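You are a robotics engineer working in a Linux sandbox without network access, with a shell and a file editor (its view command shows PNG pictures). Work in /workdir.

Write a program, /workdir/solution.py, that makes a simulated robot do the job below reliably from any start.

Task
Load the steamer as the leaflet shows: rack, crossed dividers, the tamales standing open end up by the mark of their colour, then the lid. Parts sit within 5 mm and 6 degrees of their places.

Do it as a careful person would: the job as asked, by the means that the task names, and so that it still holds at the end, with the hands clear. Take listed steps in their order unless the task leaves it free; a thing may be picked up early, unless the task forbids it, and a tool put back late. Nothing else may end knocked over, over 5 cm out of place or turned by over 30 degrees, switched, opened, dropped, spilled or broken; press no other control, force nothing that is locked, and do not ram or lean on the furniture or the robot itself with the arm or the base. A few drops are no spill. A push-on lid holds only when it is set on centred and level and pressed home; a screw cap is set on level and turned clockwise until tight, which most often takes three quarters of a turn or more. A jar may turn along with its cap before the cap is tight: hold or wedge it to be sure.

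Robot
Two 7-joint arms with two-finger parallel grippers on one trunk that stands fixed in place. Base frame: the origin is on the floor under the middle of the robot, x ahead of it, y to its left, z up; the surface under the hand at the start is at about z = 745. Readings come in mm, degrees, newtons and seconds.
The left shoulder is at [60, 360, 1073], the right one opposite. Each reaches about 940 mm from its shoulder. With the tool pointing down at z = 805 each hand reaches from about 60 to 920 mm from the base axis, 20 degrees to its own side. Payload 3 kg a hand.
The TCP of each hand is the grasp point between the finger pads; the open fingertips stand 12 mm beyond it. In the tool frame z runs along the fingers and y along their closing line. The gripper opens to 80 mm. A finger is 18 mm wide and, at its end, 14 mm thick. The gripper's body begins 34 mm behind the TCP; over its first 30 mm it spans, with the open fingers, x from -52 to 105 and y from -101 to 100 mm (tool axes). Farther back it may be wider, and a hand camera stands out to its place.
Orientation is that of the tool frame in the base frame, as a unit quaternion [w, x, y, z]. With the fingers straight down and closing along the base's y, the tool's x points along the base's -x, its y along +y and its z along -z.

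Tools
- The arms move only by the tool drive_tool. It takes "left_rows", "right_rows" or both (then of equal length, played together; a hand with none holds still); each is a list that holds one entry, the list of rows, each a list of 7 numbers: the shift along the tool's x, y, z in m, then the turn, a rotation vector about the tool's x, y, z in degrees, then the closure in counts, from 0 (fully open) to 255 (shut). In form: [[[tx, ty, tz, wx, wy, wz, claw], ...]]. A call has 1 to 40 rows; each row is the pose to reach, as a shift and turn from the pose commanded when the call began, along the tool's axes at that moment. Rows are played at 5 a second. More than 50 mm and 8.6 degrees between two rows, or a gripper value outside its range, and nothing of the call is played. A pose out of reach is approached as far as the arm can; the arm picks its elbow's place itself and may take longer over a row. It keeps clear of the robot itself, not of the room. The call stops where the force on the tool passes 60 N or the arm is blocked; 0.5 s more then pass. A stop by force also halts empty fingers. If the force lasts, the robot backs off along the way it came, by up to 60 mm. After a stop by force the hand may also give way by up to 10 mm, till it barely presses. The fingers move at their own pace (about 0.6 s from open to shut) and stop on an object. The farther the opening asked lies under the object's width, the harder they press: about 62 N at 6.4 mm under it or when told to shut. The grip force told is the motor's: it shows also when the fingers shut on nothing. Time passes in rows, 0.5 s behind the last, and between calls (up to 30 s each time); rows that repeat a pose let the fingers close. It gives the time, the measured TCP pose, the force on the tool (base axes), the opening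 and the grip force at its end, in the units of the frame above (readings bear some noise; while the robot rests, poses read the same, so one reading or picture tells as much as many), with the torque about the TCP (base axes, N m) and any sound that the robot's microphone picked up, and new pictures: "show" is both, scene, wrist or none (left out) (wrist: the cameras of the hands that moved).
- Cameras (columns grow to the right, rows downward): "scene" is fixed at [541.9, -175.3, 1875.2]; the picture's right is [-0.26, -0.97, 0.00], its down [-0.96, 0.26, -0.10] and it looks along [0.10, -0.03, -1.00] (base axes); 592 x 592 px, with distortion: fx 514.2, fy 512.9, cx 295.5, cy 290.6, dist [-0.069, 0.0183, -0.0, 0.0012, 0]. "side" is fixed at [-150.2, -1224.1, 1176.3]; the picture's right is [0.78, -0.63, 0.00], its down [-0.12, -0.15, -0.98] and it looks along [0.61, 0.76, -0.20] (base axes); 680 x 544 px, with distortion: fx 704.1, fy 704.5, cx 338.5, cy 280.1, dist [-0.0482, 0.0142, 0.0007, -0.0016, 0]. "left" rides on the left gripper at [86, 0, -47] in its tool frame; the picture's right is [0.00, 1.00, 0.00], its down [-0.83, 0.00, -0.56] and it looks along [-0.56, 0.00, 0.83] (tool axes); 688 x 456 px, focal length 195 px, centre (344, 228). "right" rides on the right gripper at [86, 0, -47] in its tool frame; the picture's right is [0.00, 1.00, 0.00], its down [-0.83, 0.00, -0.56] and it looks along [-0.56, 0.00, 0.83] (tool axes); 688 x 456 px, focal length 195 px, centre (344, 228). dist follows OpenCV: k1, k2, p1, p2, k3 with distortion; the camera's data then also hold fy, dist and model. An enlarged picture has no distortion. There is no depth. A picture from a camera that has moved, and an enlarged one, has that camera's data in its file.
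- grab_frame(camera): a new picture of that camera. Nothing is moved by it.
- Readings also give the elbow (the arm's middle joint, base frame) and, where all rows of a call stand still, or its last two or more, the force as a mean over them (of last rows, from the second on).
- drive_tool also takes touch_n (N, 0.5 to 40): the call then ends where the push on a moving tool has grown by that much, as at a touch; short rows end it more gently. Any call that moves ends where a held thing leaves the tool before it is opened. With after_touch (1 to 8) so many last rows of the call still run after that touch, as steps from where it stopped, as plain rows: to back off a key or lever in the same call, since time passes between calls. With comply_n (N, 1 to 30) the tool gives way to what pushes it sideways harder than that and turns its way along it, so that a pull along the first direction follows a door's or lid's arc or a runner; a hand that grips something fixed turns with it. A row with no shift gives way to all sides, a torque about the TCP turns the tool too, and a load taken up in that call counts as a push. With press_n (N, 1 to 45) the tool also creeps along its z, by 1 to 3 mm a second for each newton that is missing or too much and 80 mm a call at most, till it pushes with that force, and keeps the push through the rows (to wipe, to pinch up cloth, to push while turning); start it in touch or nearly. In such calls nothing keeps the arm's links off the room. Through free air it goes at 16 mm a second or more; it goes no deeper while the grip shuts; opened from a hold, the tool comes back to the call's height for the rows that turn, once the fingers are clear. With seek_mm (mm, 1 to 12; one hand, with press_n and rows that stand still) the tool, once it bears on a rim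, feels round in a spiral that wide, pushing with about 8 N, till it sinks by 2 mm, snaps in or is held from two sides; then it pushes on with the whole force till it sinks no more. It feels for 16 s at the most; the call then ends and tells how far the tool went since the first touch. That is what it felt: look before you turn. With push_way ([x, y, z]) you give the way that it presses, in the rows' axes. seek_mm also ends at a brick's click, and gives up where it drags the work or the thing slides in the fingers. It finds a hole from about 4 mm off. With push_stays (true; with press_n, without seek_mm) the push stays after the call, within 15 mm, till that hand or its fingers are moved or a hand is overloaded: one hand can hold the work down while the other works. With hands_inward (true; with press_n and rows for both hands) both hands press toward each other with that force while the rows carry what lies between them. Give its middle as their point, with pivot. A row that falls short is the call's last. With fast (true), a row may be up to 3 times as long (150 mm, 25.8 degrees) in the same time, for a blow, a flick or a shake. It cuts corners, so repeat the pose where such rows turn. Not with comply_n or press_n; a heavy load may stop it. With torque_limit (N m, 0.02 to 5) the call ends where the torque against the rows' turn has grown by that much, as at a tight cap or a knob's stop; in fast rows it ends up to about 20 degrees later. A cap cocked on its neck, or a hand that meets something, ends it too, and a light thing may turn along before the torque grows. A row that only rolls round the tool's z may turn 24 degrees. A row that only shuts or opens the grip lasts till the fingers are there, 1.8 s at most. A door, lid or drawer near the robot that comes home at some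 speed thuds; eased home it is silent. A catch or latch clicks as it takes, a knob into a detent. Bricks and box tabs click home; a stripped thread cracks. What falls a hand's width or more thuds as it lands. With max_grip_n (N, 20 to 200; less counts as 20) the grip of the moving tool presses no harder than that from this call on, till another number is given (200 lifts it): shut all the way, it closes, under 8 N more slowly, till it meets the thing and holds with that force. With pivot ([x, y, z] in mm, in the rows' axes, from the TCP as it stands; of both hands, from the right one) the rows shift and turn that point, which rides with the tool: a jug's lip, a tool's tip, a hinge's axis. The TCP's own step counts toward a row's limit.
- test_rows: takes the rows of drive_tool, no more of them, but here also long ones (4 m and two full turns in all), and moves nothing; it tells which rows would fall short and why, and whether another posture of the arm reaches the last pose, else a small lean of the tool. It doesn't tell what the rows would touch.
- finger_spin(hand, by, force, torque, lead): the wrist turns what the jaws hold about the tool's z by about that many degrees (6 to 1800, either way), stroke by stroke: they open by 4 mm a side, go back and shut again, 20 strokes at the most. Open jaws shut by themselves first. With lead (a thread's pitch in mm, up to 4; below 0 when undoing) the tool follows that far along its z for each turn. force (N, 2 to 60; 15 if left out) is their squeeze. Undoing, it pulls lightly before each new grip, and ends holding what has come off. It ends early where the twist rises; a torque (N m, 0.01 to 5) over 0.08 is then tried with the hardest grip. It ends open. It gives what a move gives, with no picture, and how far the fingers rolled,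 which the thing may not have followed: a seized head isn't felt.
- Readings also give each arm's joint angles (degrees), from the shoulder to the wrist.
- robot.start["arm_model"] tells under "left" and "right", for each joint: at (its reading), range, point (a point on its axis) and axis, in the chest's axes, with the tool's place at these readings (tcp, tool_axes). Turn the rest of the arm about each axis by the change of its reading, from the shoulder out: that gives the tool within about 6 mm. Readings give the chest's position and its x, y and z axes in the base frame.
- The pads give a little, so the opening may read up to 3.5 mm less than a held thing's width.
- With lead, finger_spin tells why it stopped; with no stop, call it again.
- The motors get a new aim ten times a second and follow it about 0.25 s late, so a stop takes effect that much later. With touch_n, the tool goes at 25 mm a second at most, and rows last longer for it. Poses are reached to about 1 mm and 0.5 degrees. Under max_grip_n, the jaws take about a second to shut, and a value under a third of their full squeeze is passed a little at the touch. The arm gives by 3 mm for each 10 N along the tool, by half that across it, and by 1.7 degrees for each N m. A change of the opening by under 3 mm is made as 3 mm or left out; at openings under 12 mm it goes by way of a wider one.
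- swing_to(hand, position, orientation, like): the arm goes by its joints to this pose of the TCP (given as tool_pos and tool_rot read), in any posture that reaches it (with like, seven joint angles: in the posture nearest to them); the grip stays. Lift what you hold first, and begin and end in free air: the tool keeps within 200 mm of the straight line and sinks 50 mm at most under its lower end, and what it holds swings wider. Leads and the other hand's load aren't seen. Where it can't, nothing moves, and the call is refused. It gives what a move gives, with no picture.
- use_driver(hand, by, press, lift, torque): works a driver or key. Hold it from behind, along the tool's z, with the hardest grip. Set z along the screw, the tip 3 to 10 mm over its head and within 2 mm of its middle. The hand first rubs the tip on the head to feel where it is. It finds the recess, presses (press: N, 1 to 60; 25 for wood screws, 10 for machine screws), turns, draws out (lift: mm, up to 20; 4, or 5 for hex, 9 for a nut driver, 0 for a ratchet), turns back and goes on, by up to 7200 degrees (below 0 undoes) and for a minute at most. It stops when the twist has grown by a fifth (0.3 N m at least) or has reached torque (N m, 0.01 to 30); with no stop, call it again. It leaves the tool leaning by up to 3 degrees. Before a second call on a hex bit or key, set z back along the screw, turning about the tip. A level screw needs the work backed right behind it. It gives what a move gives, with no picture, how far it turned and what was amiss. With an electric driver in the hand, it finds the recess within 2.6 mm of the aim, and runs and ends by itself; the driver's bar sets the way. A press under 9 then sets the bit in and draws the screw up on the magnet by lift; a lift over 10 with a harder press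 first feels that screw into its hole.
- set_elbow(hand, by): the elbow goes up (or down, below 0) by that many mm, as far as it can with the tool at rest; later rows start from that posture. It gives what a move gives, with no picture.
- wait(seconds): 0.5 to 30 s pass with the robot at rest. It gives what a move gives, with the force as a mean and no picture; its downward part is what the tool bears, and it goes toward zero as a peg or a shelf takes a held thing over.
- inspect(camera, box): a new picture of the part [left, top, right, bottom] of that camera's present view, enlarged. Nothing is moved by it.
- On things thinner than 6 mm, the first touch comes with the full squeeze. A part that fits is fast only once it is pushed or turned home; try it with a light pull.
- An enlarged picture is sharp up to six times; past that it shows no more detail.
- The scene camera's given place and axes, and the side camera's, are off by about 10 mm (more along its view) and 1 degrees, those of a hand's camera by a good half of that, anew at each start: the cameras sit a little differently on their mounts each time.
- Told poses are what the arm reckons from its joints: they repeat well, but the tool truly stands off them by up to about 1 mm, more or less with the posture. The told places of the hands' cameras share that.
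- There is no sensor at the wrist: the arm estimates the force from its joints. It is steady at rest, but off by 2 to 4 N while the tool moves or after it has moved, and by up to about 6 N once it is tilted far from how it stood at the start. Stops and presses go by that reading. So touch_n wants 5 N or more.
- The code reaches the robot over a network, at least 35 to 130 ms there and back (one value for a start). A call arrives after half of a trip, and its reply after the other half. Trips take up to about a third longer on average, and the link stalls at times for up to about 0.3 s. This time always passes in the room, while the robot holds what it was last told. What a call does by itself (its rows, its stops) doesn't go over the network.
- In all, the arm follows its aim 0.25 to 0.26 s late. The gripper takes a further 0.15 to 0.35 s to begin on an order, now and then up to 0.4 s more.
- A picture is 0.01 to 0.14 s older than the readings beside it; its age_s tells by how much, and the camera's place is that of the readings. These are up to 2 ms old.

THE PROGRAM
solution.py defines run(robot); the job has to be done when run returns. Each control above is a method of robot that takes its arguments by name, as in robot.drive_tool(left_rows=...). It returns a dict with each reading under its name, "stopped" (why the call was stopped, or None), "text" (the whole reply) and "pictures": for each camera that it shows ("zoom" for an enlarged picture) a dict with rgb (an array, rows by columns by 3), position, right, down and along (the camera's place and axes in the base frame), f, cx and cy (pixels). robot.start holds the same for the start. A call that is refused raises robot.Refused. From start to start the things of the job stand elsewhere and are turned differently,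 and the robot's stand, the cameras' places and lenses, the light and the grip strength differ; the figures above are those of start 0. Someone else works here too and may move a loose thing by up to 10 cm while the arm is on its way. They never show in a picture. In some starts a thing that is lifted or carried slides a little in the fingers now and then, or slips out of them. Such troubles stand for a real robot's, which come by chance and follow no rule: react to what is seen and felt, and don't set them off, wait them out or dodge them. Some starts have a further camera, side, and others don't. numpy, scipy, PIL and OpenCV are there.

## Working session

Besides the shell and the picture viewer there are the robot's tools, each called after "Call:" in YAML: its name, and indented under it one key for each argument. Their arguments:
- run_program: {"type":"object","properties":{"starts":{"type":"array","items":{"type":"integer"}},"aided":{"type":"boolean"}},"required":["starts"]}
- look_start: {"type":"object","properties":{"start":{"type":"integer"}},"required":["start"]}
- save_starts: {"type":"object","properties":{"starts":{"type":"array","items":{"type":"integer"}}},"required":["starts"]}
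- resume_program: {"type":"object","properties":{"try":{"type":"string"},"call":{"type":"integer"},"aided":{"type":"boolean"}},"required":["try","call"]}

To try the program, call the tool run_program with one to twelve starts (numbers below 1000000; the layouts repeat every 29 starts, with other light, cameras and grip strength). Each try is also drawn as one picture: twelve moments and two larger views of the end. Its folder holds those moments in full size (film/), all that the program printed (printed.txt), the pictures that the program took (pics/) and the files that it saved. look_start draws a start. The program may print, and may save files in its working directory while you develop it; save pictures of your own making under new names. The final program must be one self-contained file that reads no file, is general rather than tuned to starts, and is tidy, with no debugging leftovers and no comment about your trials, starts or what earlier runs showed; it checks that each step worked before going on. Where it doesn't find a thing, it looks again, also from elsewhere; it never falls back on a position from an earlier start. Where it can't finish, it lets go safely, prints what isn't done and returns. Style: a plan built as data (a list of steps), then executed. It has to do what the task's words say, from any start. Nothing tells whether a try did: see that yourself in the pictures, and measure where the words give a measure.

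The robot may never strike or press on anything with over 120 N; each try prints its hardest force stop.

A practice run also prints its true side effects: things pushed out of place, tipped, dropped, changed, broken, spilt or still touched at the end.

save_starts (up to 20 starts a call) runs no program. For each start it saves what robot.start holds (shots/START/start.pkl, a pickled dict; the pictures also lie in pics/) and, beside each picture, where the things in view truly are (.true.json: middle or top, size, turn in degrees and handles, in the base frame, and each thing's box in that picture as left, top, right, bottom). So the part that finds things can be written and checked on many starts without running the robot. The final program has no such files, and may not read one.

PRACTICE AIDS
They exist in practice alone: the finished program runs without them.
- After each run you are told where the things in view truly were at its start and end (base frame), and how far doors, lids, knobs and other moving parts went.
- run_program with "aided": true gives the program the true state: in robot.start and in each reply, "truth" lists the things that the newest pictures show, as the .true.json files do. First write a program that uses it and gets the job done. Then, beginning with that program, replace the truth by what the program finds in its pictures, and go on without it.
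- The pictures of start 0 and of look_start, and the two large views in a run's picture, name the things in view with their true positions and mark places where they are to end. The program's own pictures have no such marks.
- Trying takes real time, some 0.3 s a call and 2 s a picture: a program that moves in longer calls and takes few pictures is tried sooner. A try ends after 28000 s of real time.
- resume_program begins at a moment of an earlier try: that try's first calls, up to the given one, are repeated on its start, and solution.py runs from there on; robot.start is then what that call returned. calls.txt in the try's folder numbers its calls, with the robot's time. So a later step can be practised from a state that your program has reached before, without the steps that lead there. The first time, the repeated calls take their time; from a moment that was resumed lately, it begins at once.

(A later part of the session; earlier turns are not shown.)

```bash
cd /workdir && cat src/80_job.py
```

```text
# ---------------------------------------------------------------------------
# The job
# ---------------------------------------------------------------------------

ATTEMPTS = 4  # at each step
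LOOKOUTS = np.array([(-210, -90, 260), (-100, -235, 250), (-270, -270, 250)])  # over the bench, right hand


class Job:
    def __init__(self, robot):
        self.robot = robot
        self.arms = {side: Arm(robot, side) for side in ("right", "left")}
        self.eyes = Eyes(robot, self.arms)
        self.bench = self.spot = None  # spot: the pot's pose for loading
        self.attempt = 0

    # -- Getting out of the way, and looking round

    def park(self, arm):
        """Hold the hand in front of its shoulder, its camera facing the middle of the bench."""
        if not arm.parked:
            place = SHOULDERS[arm.side] * [1, 1.05, 1] + [290, 0, 15]
            yaw = heading(place_of(self.bench.at(-135, 0)) - place)
            arm.travel(self.bench, tool_pose(place, 0.8 * yaw, -25))
            if not arm.held:
                arm.open_to(80)
            arm.parked = True

    def park_all(self, but=None):
        for arm in self.arms.values():
            if arm is not but:
                self.park(arm)

    def tour(self, arm):
        """Pictures of the bench from this arm's side, taken from other places at each attempt."""
        bench, views = self.bench, []
        self.park_all(but=arm)
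        for x, y, z in LOOKOUTS + ring(30 * min(self.attempt, 1), 0, 110 * self.attempt):
            poses = np.array([tool_pose(place_of(bench.at(x - back, MIRROR[arm.side] * y, z)), 0)
                              for back in range(0, 200, 15)])
            arm.travel(bench, poses[np.argmax(np.minimum(room_at(bench, arm.side, poses, 80), 2))])
            views += self.eyes.look(arm, bench, margin=150)
        return views

    def survey(self):
        eyes, views = self.eyes, []
        for arm in self.arms.values():
            back = max(arm.aim[0, 3] - 330, 0)
            arm.go(shift(-back, 0.12 * back * MIRROR[arm.side], max(1080 - arm.aim[2, 3], 0)) @ arm.aim)
        eyes.find_table()
        self.bench = eyes.bench
        for arm in self.arms.values():
            arm.open_to(80)
            views += self.tour(arm)
            eyes.find_pads(arm)
            if len(views) == len(LOOKOUTS):
                eyes.find_board(views)
            eyes.calibrate([*views, eyes.overview], (8, 5, 3))
        self.park_all()
        eyes.find_all(views + eyes.look_down())

    def withdraw(self):
        """Park the hands, letting go of all but a thing that is still carried."""
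        for arm in self.arms.values():
            if not arm.parked and not (arm.held and arm.holds()):
                arm.release()
        self.park_all()

    def look_again(self):
        self.withdraw()
        views = [view for arm in self.arms.values() if not arm.held for view in self.tour(arm)]
        self.park_all()
        self.eyes.find_again(views + self.eyes.look_down())

    # -- Handling one thing

    def approach(self, arm, thing, pick, width):
        """Bring the open fingers round a thing, by what the hand's camera shows of it."""
        hold, views = inv(thing.pose) @ pick, []
        self.park_all(but=arm)
        arm.rise(self.bench)
        arm.open_to(width + APPROACH_PLAY)
        arm.travel(self.bench, raised(pick, 60))
        for height in (22, 0):
            views += self.eyes.look(arm, thing)
            self.eyes.confirm(thing, views)
            arm.go(raised(thing.pose @ hold, height), pace=12, touch_n=8)
        self.eyes.confirm(thing, views + self.eyes.look(arm, thing))
        arm.settle(thing.pose @ hold, touch_n=8)

    def slide_pot(self):
        """Draw the pot by its rim to where both hands reach into it."""
        bench, pot = self.bench, self.bench.pot
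        self.spot = loading_spot(bench)
        if gap(pot.pose, self.spot) < 6:
            return
        side, pick = best_slide(bench, self.spot)
        arm = self.arms[side]
        self.approach(arm, pot, pick, 6)
        if not arm.grip(4):
            raise Setback("the fingers missed the pot's rim")
        way = shift(*(place_of(self.spot) - place_of(pot.pose))[:2])
        arm.go(way @ arm.aim, pace=8, touch_n=28)
        pot.pose = way @ pot.pose
        arm.release()
        self.look_in(arm, pot)
        if gap(pot.pose, self.spot) > 10:
            raise Setback("the pot did not follow")

    def look_in(self, arm, thing):
        """Rise from a thing that has been let go, and see where it has come to rest."""
        views = []
        for _ in range(2):
            arm.go(*way_up(arm.side, arm.aim, arm.aim[2, 3] + 35), pace=15)
            views += self.eyes.look(arm, thing)
        self.eyes.measure(thing, views + self.eyes.look_across(thing), thing.sway, thing.pose)

    def take(self, thing, move):
        arm = self.arms[move.side]
        self.approach(arm, thing, move.pick, move.grasp.width)
        close = arm.pinch if isinstance(thing, Tamal) else arm.grip
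        if not close(move.grasp.width):
            raise Setback("the fingers missed the %s" % thing.name)
        arm.held, arm.origin, thing.in_pot = thing, thing.pose, None
        arm.grasp = move.grasp._replace(hold=inv(thing.pose) @ arm.pose)
        arm.go(raised(arm.aim, 35), pace=10)
        if not arm.holds():
            raise Setback("the %s has slipped out" % thing.name)
        return arm

    def set_down(self, arm, place):
        """Bring a held thing to its place, or else to a spot on the way there."""
        bench, thing = self.bench, arm.held
        target, release = next_release(bench, arm, place)
        around = [bench.pot] if bench.pot.is_under(target) else []
        base = (around or [bench])[0]
        depth = max(bench.level(Pot.height + 8 if around else 40) - release[2, 3], 12)
        target, release = inv(base.pose) @ (target, release)
        arm.travel(bench, raised(base.pose @ release @ arm.grasp.hold, depth + 14))
        for _ in range(2):
            self.eyes.measure_held(arm, *around)
            arm.settle(raised(base.pose @ release @ arm.grasp.hold, depth))
        self.lower(arm, base.pose @ release)
        arm.release()
        thing.pose = raised(thing.pose, (base.pose @ target)[2, 3] - thing.pose[2, 3])
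        self.look_in(arm, thing)

    def lower(self, arm, pose):
        """Lower a held thing straight to a pose, feeling for the way in where it sticks."""
        thing = arm.held
        tools = np.array([pose @ shift(x, y) @ turn(z=yaw) @ arm.grasp.hold for x, y, yaw in thing.feelers])
        if room_at(self.bench, arm.side, tools, arm.grasp.width + RELEASE_PLAY, [thing])[0] < 0.25:
            raise Setback("the %s has shifted in the fingers" % thing.name)
        for index, tool in enumerate(tools):
            if index:
                arm.settle(raised(tool, arm.aim[2, 3] - tool[2, 3]), within=0.3)
            arm.try_go(tool, thing.pace, touch_n=6)
            if arm.pose[2, 3] < tool[2, 3] + 3:
                return
            arm.go(raised(arm.aim, 8))
        raise Setback("the %s does not go down" % thing.name)

    def carrier(self):
        return next((arm for arm in self.arms.values() if arm.held), None)

    def sits(self, name, seat):
        """Whether a thing of that name was last seen in that seat."""
        pot = self.bench.pot
        for thing in self.bench.named(name):
            if not self.carrier() and thing.is_at(pot.place(seat)):
                thing.in_pot = inv(pot.pose) @ thing.pose
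                return True
        return False

    def load(self, name, seat):
        """Bring a thing of that name to its seat in the pot, taking it anew where needed."""
        bench, pot = self.bench, self.bench.pot
        for _ in range(5):
            if self.sits(name, seat):
                return
            arm = self.carrier()
            if not arm:
                if gap(pot.pose, self.spot) > 15:
                    self.slide_pot()
                loose = [thing for thing in bench.named(name) if thing.in_pot is None]
                askew = [thing for thing in loose if pot.is_under(thing.pose)]
                arm = self.take(*next_move(bench, askew or loose, pot.place(seat)))
            self.set_down(arm, pot.place(seat))
        raise Setback("the %s does not stay in its place" % name)

    # -- Working through the plan

    def do(self, step):
        """Try a step a few times, looking anew in between; tell whether it worked."""
        for self.attempt in range(ATTEMPTS):
            try:
                if self.attempt and step.action is not Job.survey:
                    self.look_again()
                step.action(self, *step.details)
                return True
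            except (Setback, self.robot.Refused) as setback:
                print("%s: %s" % (step.words, setback))
        return False

    def leave_off(self):
        """Put a carried thing back where it was, and clear the hands."""
        self.withdraw()
        arm = self.carrier()
        if arm:
            arm.travel(self.bench, raised(arm.origin @ arm.grasp.hold, 45))
            arm.try_go(arm.origin @ arm.grasp.hold, pace=3, touch_n=6)
            arm.release()
            self.park(arm)


Step = namedtuple("Step", "words action details", defaults=[()])

PLAN = [
    Step("find the things", Job.survey),
    Step("slide the pot within reach", Job.slide_pot),
    *(Step("put in the " + name, Job.load, (name, Pot.seats[name]))
      for name in ("rack", "lower divider", "upper divider")),
    *(Step("stand %s tamal %d" % (colour, number), Job.load, (colour + " tamal", Seat(x, y, Pot.shelf, mark - 45)))
      for colour, mark in Pot.marks.items()
      for number, x, y in ((1, 20.5, 60.5), (2, 60.5, 20.5), (3, 25.8, 25.8))),
    Step("put on the lid", Job.load, ("lid", Pot.seats["lid"])),
    Step("clear the hands", Job.withdraw),
]


def run(robot):
    job = Job(robot)
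    for index, step in enumerate(PLAN):
        if not job.do(step):
            print("Not done: " + "; ".join(rest.words for rest in PLAN[index:]))
            if job.bench:
                with suppress(Setback, robot.Refused):
                    job.leave_off()
            return
    print("The steamer is loaded.")
```

```bash
cd /workdir && cat src/15_edges.py src/50_view.py src/60_eyes.py
```

```text
# ---------------------------------------------------------------------------
# Edges, by which things are known in pictures. An edge is four vectors: a
# point, the way along it, the way inward, and how the inner side differs in
# shade (lightness, red against green, yellow against blue). One with no way
# along it is a spot on a surface, with the shade that this surface has.
# ---------------------------------------------------------------------------

def shades_of(rgb):
    red, green, blue = np.moveaxis(np.log(rgb + 15), -1, 0)
    return np.stack([1.3 * np.log(rgb.mean(axis=-1) + 30), 2 * (red - green), red + green - 2 * blue], -1)


UNLIKE, LIGHTER, DARKER = (0, 0, 0), (1, 0, 0), (-1, 0, 0)


def edges_of(points, along, inward, shade=UNLIKE):
    return np.stack(np.broadcast_arrays(points, along, inward, unit(np.array(shade))), -2).reshape(-1, 4, 3)


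def stretch(start, end, count):
    """Points on a straight line, short of its ends, and its direction."""
    return np.linspace(start, end, count + 2)[1:-1], np.subtract(end, start)


def circle(radius, z, angles):
    """Points on a level circle and its directions there."""
    return ring(radius, z, angles), ring(1, 0, np.add(angles, 90))


def border(corners, count, shade=UNLIKE):
    """The edges from corner to corner round the origin."""
    return np.concatenate([edges_of(*stretch(start, end, count), -np.add(start, end) * [1, 1, 0], shade)
                           for start, end in zip(corners, corners[1:])])


def disc(radius, z, count, shade=UNLIKE):
    angles = np.arange(count) * 360 / count
    return edges_of(*circle(radius, z, angles), -ring(1, 0, angles), shade)


def tube(points, along, radius, eye, shade=UNLIKE):
    """Both outlines of a round rod."""
    aside = unit(np.cross(along, eye - points)) * np.reshape(radius, (-1, 1)) * [[[1]], [[-1]]]
    return edges_of(points + aside, along, -aside, shade)


def spots(points, shade):
    return np.stack(np.broadcast_arrays(points, 0, 0, shade), -2).reshape(-1, 4, 3)


def facing(edges, eye, outward=1):
    """Those edges on an upright round wall that face the eye."""
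    points = edges[:, 0]
    return edges[outward * dot(unit(points * [1, 1, 0]), unit(eye - points)) > 0.2]


# ---------------------------------------------------------------------------
# Pictures, and how the things' edges are fitted to them
# ---------------------------------------------------------------------------

class View:
    """A picture in shades, with the pose of its camera and the hands that may hide things."""

    def __init__(self, camera, picture, hands=()):
        self.camera, self.hands = camera, hands
        self.told = shift(*picture["position"])
        axes = np.transpose([picture["right"], picture["down"], picture["along"]])
        self.told[:3, :3] = Rotation.from_matrix(axes).as_matrix()
        self.focal = np.array([picture["f"], picture.get("fy", picture["f"])])
        self.centre = np.array([picture["cx"], picture["cy"]]) - 0.5
        self.shades = shades_of(np.asarray(picture["rgb"], np.float32))
        self.size = np.array(self.shades.shape[1::-1])
        self.slopes = {}

    @property
    def pose(self):
        return self.told @ self.camera.pose

    @pose.setter
    def pose(self, pose):
        self.told = pose @ inv(self.camera.pose)

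    def project(self, points, pose=None):
        own = apply(inv(self.pose if pose is None else pose), points)
        return own[..., :2] / np.maximum(own[..., 2:], 5) * self.focal + self.centre

    def sample(self, image, pixels):
        """The image's values at the pixels, interpolated; zero outside it."""
        count = pixels[..., 0].size
        rows = np.resize(pixels.astype(np.float32), (count // 1024 + 1, 1024, 2))
        values = cv2.remap(image, rows, None, cv2.INTER_LINEAR)
        return values.reshape(-1, 3)[:count].reshape(*pixels.shape[:-1], 3)

    def visible_edges(self, thing, others=()):
        """The thing's edges that lie in the picture and that nothing hides."""
        eye = place_of(self.pose)
        edges = thing.edges(apply(inv(thing.pose), eye) / thing.scale)
        points = apply(thing.pose, thing.scale * edges[:, 0])
        shown = np.all(abs(self.project(points) - self.size / 2) < self.size / 2 - 3, axis=1)
        ways, lengths = unit(eye - points), norm(eye - points, axis=1) - 30
        for other in [*others, *self.hands]:
            toward = other.middle(other.pose) - points
            close = np.flatnonzero(shown & (norm(np.cross(toward, ways), axis=1) < other.extent))
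            if len(close) and other is not thing:
                depths = dot(toward, ways)[close, None] + np.arange(-other.extent, other.extent, 3)
                rays = points[close, None] + ways[close, None] * np.clip(depths, 4, lengths[close, None])[..., None]
                shown[close] = other.distance(rays.reshape(-1, 3)).reshape(len(close), -1).min(axis=1) > 0.5
        return edges[shown]

    def trace(self, edges, poses, scale):
        """Where edges lie in the picture at each pose, and their inward directions there."""
        own = inv(self.pose) @ poses
        points, along, inward = (edges[:, part] @ own[..., :3, :3].swapaxes(-1, -2) for part in range(3))
        points = scale * points + own[..., None, :3, 3]
        flat = points[..., :2] / np.maximum(points[..., 2:], 5)
        along, inward = (way[..., :2] - flat * way[..., 2:] for way in (along, inward))
        normals = unit(along)[..., ::-1] * [1, -1]
        return flat * self.focal + self.centre, normals * np.sign(dot(normals, inward))[..., None]

    def steps(self, pixels, normals, shades, blur):
        """How strong, and how clear (-1 to 1), the expected steps in shade are at the pixels."""
        blur = 2 ** (max(round(2 * np.log2(blur)), 0) / 2)
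        if blur not in self.slopes:
            smooth = cv2.GaussianBlur(self.shades, (0, 0), blur)
            self.slopes[blur] = smooth, np.gradient(smooth * np.float32(2.5 * blur), axis=(1, 0))
        smooth, slopes = self.slopes[blur]
        right, down = (self.sample(slope, pixels) for slope in slopes)
        normals = normals.astype(np.float32)
        across = right * normals[..., :1] + down * normals[..., 1:]
        along = right * normals[..., 1:] - down * normals[..., :1]
        size, stray = np.sqrt(dot(across, across)), np.sqrt(dot(along, along))
        strength = np.where(shades.any(axis=-1), dot(across, shades), size - stray)
        clear = strength / (size + stray + 0.15)
        spot = ~normals.reshape(-1, len(shades), 2).any(axis=(0, 2))
        if spot.any():
            off = (self.sample(smooth, pixels[..., spot, :]) - self.camera.cast - shades[spot]) * (0, 2.5, 2)
            clear[..., spot] = np.maximum(1 - dot(off, off), 0) - 0.3
        return strength, clear

    def pixels_per_mm(self, thing):
        depths = apply(inv(self.pose), thing.hull())[:, 2]
        return self.focal[0] / max(np.percentile(depths, 30), 60)


class Camera:
    def __init__(self, robot, name, arms):
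        self.robot, self.name, self.arms = robot, name, arms
        self.pose = np.eye(4)  # where it truly is, seen from where it is said to be
        self.cast = np.zeros(3)  # the shade in which it shows grey things
        self.whole = View(self, robot.start["pictures"][name])
        self.mount = inv(self.carrier()) @ self.whole.told

    def carrier(self):
        return self.arms[self.name].pose if self.name in self.arms else np.eye(4)

    def look_at(self, points):
        """A picture, enlarged as far as it still holds the points."""
        size = self.whole.size
        pixels = np.clip(self.whole.project(points, self.carrier() @ self.mount @ self.pose), 0, size)
        half = np.clip(np.max(np.ptp(pixels, axis=0) / size), 1 / 6, 0.98) * size / 2
        middle = np.clip((pixels.min(axis=0) + pixels.max(axis=0)) / 2, half, size - half)
        corners = np.r_[middle - half, middle + half].astype(int).tolist()
        picture = self.robot.inspect(camera=self.name, box=corners)["pictures"]["zoom"]
        return View(self, picture, [Hand(arm.pose, arm.width) for arm in self.arms.values()])

    def look(self, *things, margin=15):
        return self.look_at(np.concatenate([thing.hull(margin) for thing in things]))


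def nudges(offsets):
    """The poses for rows of three shifts and three turns."""
    poses = np.tile(np.eye(4), (len(offsets), 1, 1))
    poses[:, :3, :3] = Rotation.from_rotvec(offsets[:, 3:], degrees=True).as_matrix()
    poses[:, :3, 3] = offsets[:, :3]
    return poses


def likeness(thing, sights, poses, blur):
    """How clearly the thing's edges show at each pose, -1 to 1, with a blur in mm."""
    total = np.zeros(len(poses))
    for _, view, edges in sights:
        if isinstance(thing, Tamal):  # its edges were drawn for the side that faces the camera
            eye = view.pose[:, 3]
            spins = heading((inv(poses) @ eye).T) - heading(inv(thing.pose) @ eye)
            poses = poses @ nudges(np.outer(spins, (0, 0, 0, 0, 0, 1)))
        for first in range(0, len(poses), 1000) if len(edges) else ():
            traced = view.trace(edges, poses[first:first + 1000], thing.scale)
            _, clear = view.steps(*traced, edges[:, 3], max(blur, thing.roughness) * view.pixels_per_mm(thing))
            total[first:first + 1000] += clear.sum(axis=1)
    return total / (sum(len(edges) for _, _, edges in sights) + 5)


def search(thing, views, frame, reach, step, others=()):
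    """The likeness and pose of the best match within reach (three shifts and turns of a frame)."""
    sights = [(thing, view, view.visible_edges(thing, others)) for view in views]
    steps = step * np.repeat([1, np.degrees(1.5 / thing.extent)], 3)
    offsets = steps * grid(*(np.arange(-count, count + 1) for count in np.round(reach / steps)))
    around = grid(*((-1, 0, 1) if free else (0,) for free in reach))
    for finer in (1, 2, 4):
        poses = frame @ nudges(offsets) @ inv(frame) @ thing.pose
        scores = likeness(thing, sights, poses, 0.6 * step / finer)
        best = np.argsort(0.015 * norm(offsets / np.maximum(reach, 1), axis=1) - scores)[:12]
        offsets = (offsets[best, None] + around * steps / finer / 2).reshape(-1, 6)
    return scores[best[0]], poses[best[0]]


def snap(thing, view, edges, within):
    """The pixels at which edges truly show, near where they should; their normals and weights."""
    pixels, normals = view.trace(edges, thing.pose, thing.scale)
    within = max(max(within, 2.5 * thing.roughness) * view.pixels_per_mm(thing), 2)
    offsets = np.linspace(-within, within, 21)
    strength, clear = view.steps(pixels + offsets[:, None, None] * normals, normals, edges[:, 3], within / 4)
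    before, here, after = strength[:-2], strength[1:-1], strength[2:]
    peaks = (here > before) & (here >= after)
    merit = peaks * np.maximum(clear[1:-1] - 0.25, 0) * (1 - 0.5 * (offsets[1:-1, None] / within) ** 2)
    best = np.argmax(merit * np.sqrt(abs(here)), axis=0), np.arange(len(edges))
    crest = np.maximum(strength - 0.7 * here[best], 0) * (abs(np.arange(-1, 20)[:, None] - best[0]) < 7)
    found = offsets @ crest / np.maximum(crest.sum(axis=0), 1e-9)
    return pixels + found[:, None] * normals, normals * merit[best][:, None] / (within / 8)


class Freedom:
    """How far the pose of a thing, camera or view may be off: three shifts and turns of a frame."""

    def __init__(self, owner, spread, frame=None):
        self.owner, self.spread, self.expected = owner, spread, owner.pose
        self.frame = owner.pose if frame is None else frame

    def offset(self):
        nudge = inv(self.frame) @ self.owner.pose @ inv(self.expected) @ self.frame
        return np.r_[place_of(nudge), turn_of(nudge)]

    def move(self, nudge):
        self.owner.pose = self.frame @ nudge @ inv(self.frame) @ self.expected


def fit(sights, freedoms, scaled=(), passes=(3.0, 1.5, 1.0)):
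    """Adjust poses, and the common scale of some things, until edges lie where they show."""
    scale = scaled[0].scale if scaled else 1
    spreads = np.r_[np.ravel([freedom.spread for freedom in freedoms]), 0.03 * bool(scaled)]
    loose = spreads > 0
    values = np.r_[np.ravel([freedom.offset() for freedom in freedoms]), 0][loose] / spreads[loose]

    def misses(values, found):
        offsets = spreads.copy()
        offsets[loose] *= values
        for freedom, nudge in zip(freedoms, nudges(offsets[:-1].reshape(-1, 6))):
            freedom.move(nudge)
        for thing in scaled:
            thing.scale = scale + offsets[-1]
        off = np.concatenate([dot(view.project(apply(thing.pose, thing.scale * edges[:, 0])) - pixels, weights)
                              for (thing, view, edges), (pixels, weights) in zip(sights, found)])
        return np.r_[np.sign(off) * np.sqrt(np.log1p(off ** 2)) / 2, values]

    for within in passes if sights else ():
        found = [snap(*sight, within) for sight in sights]
        values += least_squares(lambda step: misses(values + step, found), 0 * values, max_nfev=20, ftol=1e-4).x
        misses(values, found)


# ---------------------------------------------------------------------------
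# Finding and measuring the things
# ---------------------------------------------------------------------------

def first(entry):
    return entry[0]


class Eyes:
    def __init__(self, robot, arms):
        self.arms = arms
        self.cameras = {name: Camera(robot, name, arms) for name in ("scene", *arms)}
        self.bench = self.overview = None
        self.pads = []  # sights of the finger pads, which tie the hands' cameras to the hands

    def sights(self, things, views):
        found = [(thing, view, view.visible_edges(thing, self.bench.things))
                 for thing in things for view in views]
        return [sight for sight in found if len(sight[2])]

    def look(self, arm, *things, margin=20):
        return [self.cameras[arm.side].look(*things, margin=margin)]

    def look_across(self, *things, margin=20):
        """Pictures by the hands that are parked."""
        return [self.cameras[side].look(*things, margin=margin)
                for side, arm in self.arms.items() if arm.parked]

    def look_down(self):
        halves = [grid((-280, 110), ys, (0, 100)) for ys in ((-20, 460), (-460, 20))]
        return [self.cameras["scene"].look_at(apply(self.bench.pose, half)) for half in halves]

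    # -- The table, the board and the cameras' true poses

    def find_table(self):
        """Find the table roughly, from above, anywhere within the arms' reach."""
        self.overview = self.cameras["scene"].look_at(grid((480, 1020), (-800, 550), [WORK_HEIGHT]))
        table = Table("table", 1.0, shift(800, -100, WORK_HEIGHT + 10))
        score, table.pose = search(table, [self.overview], table.pose, (160, 330, 0, 0, 0, 14), 10)
        if score < table.least_likeness:
            raise Setback("the table does not show")
        self.bench, self.pads = Bench(table, 1.05), []

    def find_board(self, views):
        """Find the table in a hand's pictures, and then the board, well within its edges."""
        bench, table = self.bench, self.bench.table
        _, table.pose = search(table, views, table.pose, (60, 60, 18, 0, 0, 3), 6)
        self.fit_table(views)
        self.align(self.overview, table, (60, 60, 30, 0, 0, 3), 6)
        found = []
        for scale in np.arange(0.93, 1.13, 0.015):
            board = Bench(table, scale)
            score, pose = search(board, [*views, self.overview], table.pose, (16, 24, 8, 0, 0, 1), 4)
            corners = apply(inv(table.pose) @ pose, scale * grid(*board.board[:2], [-100]))
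            found.append((score * (box(*table.top)(corners).max() < -12), scale, pose))
        _, bench.scale, bench.pose = max(found, key=first)

    def fit_table(self, views):
        table = self.bench.table
        fit(self.sights([table], views), [Freedom(table, (8, 8, 5, 0, 0, 1))], passes=(10, 6))

    def align(self, view, thing, reach, step):
        """Shift a camera so that it shows the thing where that is known to be."""
        score, pose = search(thing, [view], thing.pose, reach, step)
        if score < thing.least_likeness:
            raise Setback("the %s does not show" % thing.name)
        view.camera.pose = inv(view.told) @ thing.pose @ inv(pose) @ view.pose

    def find_pads(self, arm):
        view, = self.look(arm, Hand(arm.pose, arm.width), margin=14)
        hand = min(view.hands, key=lambda one: gap(one.pose, arm.pose))
        self.align(view, hand, (22, 22, 22, 0, 0, 0), 2)
        self.pads.append((hand, view, hand.edges(None)))

    def calibrate(self, views, passes):
        """Fit the cameras, the board, its scale and the things on it to all pictures at once."""
        things = [self.bench, *self.bench.things]
        freedoms = [Freedom(camera, (6, 6, 12, 0.7, 0.7, 0.7)) for camera in self.cameras.values()]
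        freedoms += [Freedom(thing, (5, 5, 5, 0, 0, 2)) for thing in things]
        fit(self.pads + self.sights(things, views), freedoms, things, passes)

    def balance(self, views):
        """Take each camera's colour cast from the pot's bare rim."""
        pot = self.bench.pot
        rim = apply(pot.pose, pot.scale * ring(84.5, 151, range(0, 360, 5)))
        for camera in self.cameras.values():
            shades = np.concatenate([view.sample(view.shades, view.project(rim))
                                     for view in views if view.camera is camera])
            camera.cast = np.median(shades[shades[:, 0] > 0], axis=0) - (0, 0.02, 0.09)

    def find_all(self, views):
        bench = self.bench
        self.add([Pot("pot", bench.scale), Rack("rack", bench.scale), Lid("lid", bench.scale)], views)
        self.calibrate(views, (4, 2, 1.2))
        self.fit_table(views)
        self.balance(views)
        self.add([Divider(name, bench.scale) for name in bench.slots], views)
        self.add([Tamal(colour, bench.scale) for colour in 3 * list(Pot.marks)], views)

    def add(self, things, views):
        for thing in things:
            self.find(thing, views)
            self.bench.things.append(thing)

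    def find_again(self, views):
        """Bring the poses of all loose things up to date."""
        held = [arm.held for arm in self.arms.values()]
        for thing in self.bench.things:
            if thing.in_pot is None and thing not in held:
                if self.match(thing, views, thing.play()) < thing.sure_likeness:
                    self.find(thing, views)
                else:
                    self.measure(thing, views)

    # -- Things that may be anywhere

    def find(self, thing, views):
        """Look for a thing all over the table."""
        bench = self.bench
        if isinstance(thing, Divider):
            stand = bench.at(0, bench.slots[thing.name])
            guesses = [stand @ shift(along) for along in (0, -14, 14, -28, 28)]
        else:
            guesses = self.guesses(thing, views, [shift()], 4, 4)
        if isinstance(thing, Pot):
            guesses = [guess @ turn(z=yaw) for guess in guesses[:1] for yaw in range(0, 360, 12)]
        if thing.name in Pot.seats:
            guesses.append(bench.pot.place(Pot.seats[thing.name]))
        score = self.best_of(thing, views, guesses)
        if isinstance(thing, Tamal) and score < thing.sure_likeness:
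            leans = [shift(z=15 * np.sin(np.radians(lean))) @ turn(z=yaw) @ turn(y=lean)
                     for yaw, lean in grid(range(0, 360, 20), (20, 38, 55, 72, 90))]
            self.best_of(thing, views, [thing.pose, *self.guesses(thing, views, leans, 11, 8)])
            score = self.match(thing, views, thing.play())
        if score < thing.least_likeness:
            raise Setback("the %s does not show" % thing.name)
        self.measure(thing, views)

    def guesses(self, thing, views, turns, step, count):
        """The likeliest poses of a thing that rests somewhere, turned in one of these ways."""
        bench = self.bench
        places = bench.ground(apply(bench.pose, grid(range(-275, 110, step), range(-440, 440, step), [0])))
        poses = (nudges(np.c_[places, 0 * places])[:, None] @ np.array(turns)).reshape(-1, 4, 4)
        for other in bench.things:
            poses = poses[(other.distance(thing.middle(poses)) > 10) | (other is thing) | (not isinstance(thing, Tamal))]
        thing.pose = shift(*places.mean(axis=0))
        for every in (7, 1):  # sift by a few edges first
            sights = [(thing, view, thing.edges(place_of(view.pose) - place_of(thing.pose))[index % every::every])
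                      for index, view in enumerate(views)]
            poses = poses[np.argsort(-likeness(thing, sights, poses, 1.3 + 0.3 * step))[:len(poses) // 12]]
        guesses = []
        while len(poses) and len(guesses) < count:
            guesses.append(poses[0])
            middles = thing.middle(poses)
            poses = poses[(gap(poses, poses[0]) > 20) | (norm(middles - middles[0], axis=1) > 20)]
        return guesses

    def best_of(self, thing, views, guesses):
        found = []
        for thing.pose in guesses:
            found.append(search(thing, self.near(thing, views), thing.frame, thing.play(), 4, self.bench.things))
        _, thing.pose = max(found, key=first)
        return self.match(thing, views, thing.play())

    # -- Things whose poses are roughly known

    def near(self, thing, views):
        return [view for view in views if view.pixels_per_mm(thing) > 0.45]

    def match(self, thing, views, reach, frame=None):
        """Move a thing to where it matches the pictures best, within reach; tell its likeness."""
        frame = thing.frame if frame is None else frame
        found = [(*search(thing, self.near(thing, views), frame, reach, 2.5, self.bench.things), thing.stretch)
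                 for thing.stretch in thing.stretches]
        score, thing.pose, thing.stretch = max(found, key=first)
        return score

    def locate(self, thing, views, reach=None, frame=None):
        """Make sure that a thing shows near its expected pose; tell how far that may be off."""
        reach = thing.play() if reach is None else reach
        freedom = Freedom(thing, np.divide(reach, 4) + (0.5, 0.5, 0.5, 0.2, 0.2, 0.2),
                          thing.frame if frame is None else frame)
        if self.match(thing, views, reach, frame) < thing.least_likeness:
            thing.pose = freedom.expected
            raise Setback("the %s is not where it should be" % thing.name)
        return freedom

    def measure(self, thing, views, reach=None, frame=None):
        freedom = self.locate(thing, views, reach, frame)
        fit(self.sights([thing], views), [freedom])
        self.bench.follow_pot()

    def confirm(self, thing, views):
        """Measure a thing in a series of pictures, making sure that the last still shows it."""
        self.measure(thing, views)
        if likeness(thing, self.sights([thing], views[-1:]), thing.pose[None], 0.6)[0] < 0.7 * thing.least_likeness:
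            raise Setback("the %s has moved" % thing.name)

    def measure_held(self, arm, *around):
        """See how the held thing sits in the fingers, and where the things round it are."""
        thing = arm.held
        own, across = self.look(arm, thing, *around), self.look_across(thing, *around)
        freedoms = [self.locate(thing, own + across, thing.slip, arm.pose)]
        freedoms += [self.locate(other, own + across) for other in around]
        freedoms += [Freedom(view, (1.5, 1.5, 0, 0, 0, 0.1)) for view in across]
        fit(self.sights([thing, *around], own + across), freedoms)
        arm.grasp = arm.grasp._replace(hold=inv(thing.pose) @ arm.pose)
        self.bench.follow_pot()
```

```bash
cd /workdir && cat dev/log.py dev/truthworld.py dev/x4.py dev/x3.py dev/lib.py dev/show.py dev/lg.sh dev/ed.py; ls runs | tail -20
```

```text
# ---- development logging ----
import pickle, sys, time
LOG = open('log.txt', 'w')
np.set_printoptions(precision=1, suppress=True, linewidth=220)
def note(*a):
    print(*a, file=LOG, flush=True)
class Spy:
    def __init__(s, robot):
        s.robot = robot; s.start = dict(robot.start); s.start['pictures'] = {c: robot.start['pictures'].get(c) or robot.grab_frame(camera=c)['pictures'][c] for c in ('scene', 'left', 'right')}; s.Refused = robot.Refused; s.n = 0; s.job = None; s.focus = None; s.truth = []; s.tn = 0
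    def __getattr__(s, name):
        def call(**kw):
            r = getattr(s.robot, name)(**kw); s.n += 1; s.last = r
            f = sys._getframe(1); st = []
            while f: st.append(f.f_code.co_name); f = f.f_back
            st = [x for x in st[:st.index('_run') if '_run' in st else None] if x not in ('drive', 'try_go', 'go', 'do', 'load', 'look_at', 'look', 'whole', 'run', '<module>', '_app', '_run_code', '_run_module_as_main')][:3]
            if name in ('inspect', 'grab_frame'):
                s.truth = (r.get('truth') or []) + (s.truth if s.tn == s.n - 1 else []); s.tn = s.n
                p = dict(r['pictures']['zoom' if name == 'inspect' else kw['camera']]); rgb = p.pop('rgb'); j = s.job
                p.update(cam=kw['camera'], truth=r.get('truth'), stack=st, png=cv2.imencode('.png', rgb)[1])
                if j:
                    p['arms'] = {k: (a.pose, a.width, a.held and j.bench.things.index(a.held), a.grasp and a.grasp.hold) for k, a in j.arms.items()}
                    p['corr'] = {k: (c.pose, c.cast) for k, c in j.eyes.cameras.items()}
                    if j.bench: p['bench'] = (j.bench.pose, j.bench.scale, [(t.name, t.pose, t.in_pot, t.stretch) for t in j.bench.things]); p['focus'] = getattr(s, 'focus', None)
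                pickle.dump(p, open('p%04d.pkl' % s.n, 'wb')); note(s.n, name, kw['camera'], *st)
            else:
                side = kw.get('hand') or ('left' if 'left_rows' in kw else 'right')
                extra = [l[:110] for l in r['text'].split('\n') if l.strip() and not l.startswith(('left_', 'right_', 'chest', 'time_s', 'truth')) and 'joints allow' not in l and 'stops so' not in l]
                note(s.n, r['time_s'], side[0], *st, np.array(r[side + '_tool_pos']), 'F', np.array(r[side + '_wrist_force']), 'w', r[side + '_gripper_width'], r[side + '_finger_force'], 'q', np.round(r[side + '_joint angles']).astype(int), *extra)
                if r['stopped'] or any('ound' in e or 'thud' in e for e in extra): print('  !', s.n, side, *st, np.array(r[side + '_wrist_force']), [e[:50] for e in extra][:2])
            return r
        return call
_job_init = Job.__init__
def _init(self, robot):
    _job_init(self, robot); robot.job = self
Job.__init__ = _init
_approach = Job.approach
def _app(self, arm, thing, *a):
    SPY.focus = self.bench.things.index(thing); note('== approach', thing.name, arm.side, 'lean', round(180 - lean_of(a[0])))
    return _approach(self, arm, thing, *a)
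Job.approach = _app
def terr(t):
    b = SPY.job.bench; c = [x for x in SPY.truth if x['name'].endswith(t.name)]
    if not c: return t.name + ' ?'
    m = t.middle(t.pose); x = min(c, key=lambda x: norm(x['centre'] - m)); s = '%s err %s lean %.1f/%d' % (t.name, m - x['centre'], lean_of(t.pose), x['tilt'])
    if isinstance(t, (Pot, Divider)): s += ' yaw %.1f' % ((heading(t.pose[:3, 0]) - x['yaw'] + 45) % 90 - 45)
    if t is not b.pot and b.pot.is_under(t.pose): s += ' inpot %s' % apply(inv(b.pot.pose), m)
    return s
def _wrap(cls, name, after):
    f = getattr(cls, name)
    def _app(*a, **k):
        t0 = time.process_time(); r = f(*a, **k); after(r, time.process_time() - t0, *a); return r
    setattr(cls, name, _app)
_wrap(Eyes, 'match', lambda r, dt, e, t, v, *a: note('   match', t.name, '%.2f' % r, len(v), '%.1fs' % dt))
_wrap(Eyes, 'measure', lambda r, dt, e, t, *a: e.bench.things and note('   measure', terr(t)))
_wrap(Eyes, 'measure_held', lambda r, dt, e, arm, *a: note('   held', apply(inv(arm.pose), arm.held.middle(arm.held.pose)), *[terr(t) for t in (arm.held, *a)]))
_print = print
def print(*a, **k):
    _print(*a, **k)
    if not k: note('##', *a)
_run = run
def run(robot):
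    global SPY
    SPY = Spy(robot)
    try: _run(SPY)
    except Exception as e:
        import traceback; note(traceback.format_exc()); print('CRASH', repr(e), [(f.name, f.lineno) for f in traceback.extract_tb(e.__traceback__)[-3:]])


def true_pose(t, bench):
    c = np.array(t['centre'], float); h = t['size'][2] if t['tilt'] < 12 else max(t['size'])
    if 'tamal' in t['name']: h = 103 * bench.scale
    yaw = t['yaw'] + (90 if 'pot' in t['name'] else 0)
    if 'tamal' in t['name'] and t['tilt'] > 12:
        return moved_to(bench.pose, c) @ turn(x=-t['tilt']) @ shift(z=-h / 2)
    return shift(*c) @ turn(z=yaw) @ shift(z=-h / 2)


def true_bench(T):
    D = sorted([t for t in T if 'divider' in t['name']], key=lambda t: t['name'])
    lo, up = [np.array(t['centre']) for t in D]
    O = (lo + up) / 2; k = np.mean([D[0]['size'][0] / 162] + [max(t['size']) / 233.3 for t in T if 'pot' in t['name']])
    O[2] = np.mean([t['centre'][2] - k * h / 2 for t in T for n, h in (('pot', 150), ('rack', 52), ('divider', 93)) if n in t['name']] + [D[0]['foot_top_z'][0]])
    b = Bench(Table('table', 1.0, shift(*O) @ turn(z=heading(lo - up) - 90)), k)
    for t in T:
        n = t['name'].replace('steamer ', '')
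        b.things.append(Tamal(n.split()[0], k) if 'tamal' in n else {'pot': Pot, 'rack': Rack}.get(n, Divider)(n, k)); b.things[-1].pose = true_pose(t, b)
    b.things.append(Lid('lid', k, b.at(-4, -262)))
    return b

def _run(robot):
    job = Job(robot); R = robot.robot
    seen = {(t['name'], tuple(t['centre'])): t for t in robot.start['truth']}
    job.bench = job.eyes.bench = b = true_bench(list(seen.values())); rng = np.random.default_rng(1)
    def row(ws, **k):
        r = R.drive_tool(**{side + '_rows': [[[0,0,0,0,0,0,255*(1-w/80)] for w in ws]]}, **k); arm.read(r); arm.opening = ws[-1]
        if r['stopped']: arm.aim = moved_to(arm.aim, place_of(arm.pose))
        return r[side + '_gripper_width'], r[side + '_finger_force'], 'S' if r['stopped'] else ''
    for side in job.arms:
        arm = job.arms[side]; job.park_all(but=arm); arm.robot = R; arm.rise(b); print('full', row([0] * 3)[1])
        for n, t in enumerate([t for t in b.things if 'tamal' in t.name and apply(inv(b.pose), place_of(t.pose))[1] * MIRROR[side] < 0 and lean_of(t.pose) < 5]):
            cc, p = best_holds(b, side, t, t.pose[None], t.from_above(10, 10), 42, 0)
            if cc[0] == np.inf: continue
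            g = (1.5, 1.9, 2.3, 2.7, 1.9, 2.3)[n]; w = 26 * b.scale - g; O = []
            arm.open_to(41); arm.travel(b, p[0]); arm.settle(p[0])
            for i in range(16):
                o = row([w] * 3); O.append(o)
                arm.opening = 41; arm.drive([arm.aim, p[0] @ shift(y=rng.normal(0, .4))])
                if o[2] or o[1] < .7 or o[0] < w - 2.5: break
            note(g, '%.1f' % w, *['%.1f/%.1f%s' % o for o in O]); F = [o[1] for o in O[:-1]] or [0]
            print(g, len(O), '%.0f-%.0f' % (min(F), max(F)), '%.1f/%.1f%s' % O[-1])
        arm.rise(b)

def _run(robot):
    job = Job(robot); R = robot.robot
    seen = {(t['name'], tuple(t['centre'])): t for t in robot.start['truth']}
    job.bench = job.eyes.bench = b = true_bench(list(seen.values()))
    def row(ws, dz=0, **k):
        r = R.drive_tool(**{side + '_rows': [[[0,0,dz/1000,0,0,0,255*(1-w/80)] for w in ws]]}, **k); arm.read(r); arm.aim = arm.aim @ shift(z=dz); arm.opening = ws[-1]
        if r['stopped']: arm.aim = moved_to(arm.aim, place_of(arm.pose))
        return r
    def px(r):
        g = cv2.GaussianBlur(r['pictures']['right']['rgb'].astype(np.float32).min(-1), (0, 0), .7)
        v = View(job.eyes.cameras['right'], r['pictures']['right']); u0, v0 = v.project(apply(arm.pose, [9, 0, 0])).astype(int)
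        d = np.gradient(g[v0 - 2:v0 + 3].mean(0)); o = []
        for s in (1, -1):
            i = u0 + s * np.arange(15, 110); j = i[np.argmax(s * d[i])]; w = np.maximum(s * d[j - 2:j + 3], 0); o.append(j + w @ np.arange(-2, 3) / w.sum())
        return o[0] - o[1]
    def rd(r):
        if side + '_gripper_width' not in r: return '%.1f' % (px(r) * K - 18.6)
        if 'time_s' not in r: r['time_s'] = t0
        return '%.1f:%.1f/%.0f%s' % (r['time_s'] - t0, r[side + '_gripper_width'], r[side + '_finger_force'], 'S' if r['stopped'] else '')
    side = 'right'; arm = job.arms[side]; job.park_all(but=arm); arm.robot = R; arm.rise(b)
    peek = (lambda: R.grab_frame(camera='right'))
    for n, t in enumerate([t for t in b.things if 'tamal' in t.name and apply(inv(b.pose), place_of(t.pose))[1] * MIRROR[side] < 0 and lean_of(t.pose) < 5]):
        cc, p = best_holds(b, side, t, t.pose[None], t.from_above(10, 10), 62, 0)
        if cc[0] == np.inf: continue
        W = (60, 42)[n % 2]; mg = (20, 20, 200)[n % 3]
        arm.open_to(W); arm.travel(b, p[0] @ shift(z=-1.5)); t0 = row([W], max_grip_n=mg)['time_s']
        w = 26 * b.scale - 3; K = (W + 18.6) / px(peek())
        o = [rd(row([w], 1.5))]
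        for i in range(10): o.append(rd(peek()))
        o += ['|', rd(R.wait(seconds=.5)), rd(row([w], 1.5)), rd(peek()), rd(R.wait(seconds=1))]
        print(W, mg, '%.1f' % w, *o)
        row([42] * 3)
    arm.rise(b)
import glob,sys
sys.path.insert(0,'/workdir/dev')
for _f in sorted(glob.glob('/workdir/src/*.py'))+['/workdir/dev/truthworld.py']: exec(compile(open(_f).read(),_f,'exec'))
import pickle,time
np.set_printoptions(precision=2,suppress=True,linewidth=200)
def old(s,n,corr=np.eye(4)):
    p=pickle.load(open(f'/workdir/runs/011_start{s}/{n}.pkl','rb'));return View(p['cam'],p,corr)
def oldbench(s): return true_bench(pickle.load(open(f'/workdir/runs/011_start{s}/truth.pkl','rb')))
def dots(im,uv,c=(255,0,0),r=1):
    for u in np.reshape(uv,(-1,2)):
        if np.all(abs(u)<5000):
            if r: cv2.circle(im,tuple(np.round(u*16).astype(int).tolist()),int(16*r),c,-1,cv2.LINE_AA,4)
            elif 0<=u[0]<im.shape[1]-1 and 0<=u[1]<im.shape[0]-1: im[round(u[1]),round(u[0])]=c
    return im
def sheet(name,ims,cols,w=None):
    if w: ims=[cv2.resize(i,(w,round(w*i.shape[0]/i.shape[1])),interpolation=cv2.INTER_AREA if w<i.shape[1] else cv2.INTER_CUBIC) for i in ims]
    H=max(i.shape[0] for i in ims);W=max(i.shape[1] for i in ims);o=np.zeros((H*-(-len(ims)//cols),W*cols,3),np.uint8)
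    for n,i in enumerate(ims): o[n//cols*H:,n%cols*W:][:i.shape[0],:i.shape[1]]=i if i.ndim==3 else i[...,None]
    cv2.imwrite(f'/workdir/v/{name}.png',o[...,::-1])
def label(im,t): cv2.putText(im,str(t),(3,16),0,.55,(0,0,0),3);cv2.putText(im,str(t),(3,16),0,.55,(255,255,255),1);return im
def rec(run,n):
    p=pickle.load(open(f'/workdir/runs/{run}/p{n:04d}.pkl','rb'));p['rgb']=cv2.imdecode(p['png'],1);p['n']=n;return p
def recs(run):
    for f in sorted(glob.glob(f'/workdir/runs/{run}/p[0-9]*.pkl')): yield rec(run,int(f[-8:-4]))
class Cam:
    def __init__(s,name=''): s.pose=np.eye(4);s.name=name;s.cast=np.zeros(3)
def cams(): return {n:Cam(n) for n in('scene','left','right')}
def view(p,C):
    v=View(C[p['cam']],p,[Hand(a[0],a[1]) for a in p.get('arms',{}).values()]);v.p=p;v.rgb=p['rgb'];return v
def draw(v,sights,within=None,z=1):
    im=cv2.resize(v.rgb,None,fx=z,fy=z,interpolation=cv2.INTER_CUBIC)
    for t,w,e in sights:
        if w is v and len(e):
            dots(im,(v.trace(e,t.pose,t.scale)[0]+.5)*z-.5,(0,255,255))
            if within:
                px,wt=snap(t,v,e,within);dots(im,(px[norm(wt,axis=1)>0]+.5)*z-.5,(255,0,255))
    return im
def vec(P): return np.r_[place_of(P),turn_of(P)]
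def calcams(run):
    C=cams()
    for k,p in pickle.load(open('/workdir/dev/cal.pkl','rb'))[run].items(): C[k].pose=p
    return C
def state(p):
    C=cams()
    for k,(a,b) in p['corr'].items(): C[k].pose,C[k].cast=a,b
    bp,k,T=p['bench'];b=Bench(Table('table',1.,bp),k)
    for n,pose,ip,st in T:
        t=Tamal(n.split()[0],k) if 'tamal' in n else {'pot':Pot,'rack':Rack,'lid':Lid}.get(n,Divider)(n,k);t.pose,t.in_pot,t.stretch=pose,ip,st;b.things.append(t)
    E=Eyes.__new__(Eyes);E.bench=b;E.cameras=C;E.arms={}
    return E
def tpose(t,truth,b):
    c=[x for x in truth or [] if x['name'].endswith(t.name)]
    return c and min(c,key=lambda x:norm(x['centre']-t.middle(t.pose)))
# show.py name run cols width n... : pictures with the focus thing (as believed at that time)
from lib import *
ims=[]
for n in sys.argv[5:]:
    p=rec(sys.argv[2],int(n));E=state(p);v=view(p,E.cameras);t=E.bench.things[p['focus']]
    ims.append(label(draw(v,E.sights([t],[v])),n))
sheet(sys.argv[1],ims,int(sys.argv[3]),int(sys.argv[4]))
#!/bin/bash
# lg.sh run : compact vision log
awk '/inspect/{n=$1} /^   match/{m=m" "$(NF-2)} /^   (measure|held)/{sub(/^ +/,"");print n,m,$0;m=""} /^(==|##)/{print m,$0;m=""} / (pinch|grip) /{x=$0;sub(/.* w /,"",x);sub(/ q .*/,"",x);print $1,$2,"close",x}' /workdir/runs/$1/log.txt | sed -E 's/ +/ /g;s/\[ /[/g;s/ \]/]/g;s/ tamal//;s/ divider//;s/measure /m /;s/ err//g;s/ lean / /g'
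def ed(p,*pairs):
    p='/workdir/'+p;s=open(p).read()
    for a,b in zip(pairs[::2],pairs[1::2]):
        if isinstance(a,tuple):
            i=s.index(a[0]);j=s.index(a[1],i+1) if a[1] else len(s);s=s[:i]+b+s[j:]
        else:
            assert s.count(a)>=1,('missing',a);s=s.replace(a,b)
    open(p,'w').write(s)
028_start53
028_start57
029_start3
029_start32
029_start5
029_start7
030_start3
031_start3
031_start30
031_start36
031_start5
031_start61
031_start7
032_start61
033_start61
034_start61
034_start90
035_start36
035_start61
035_start90
```

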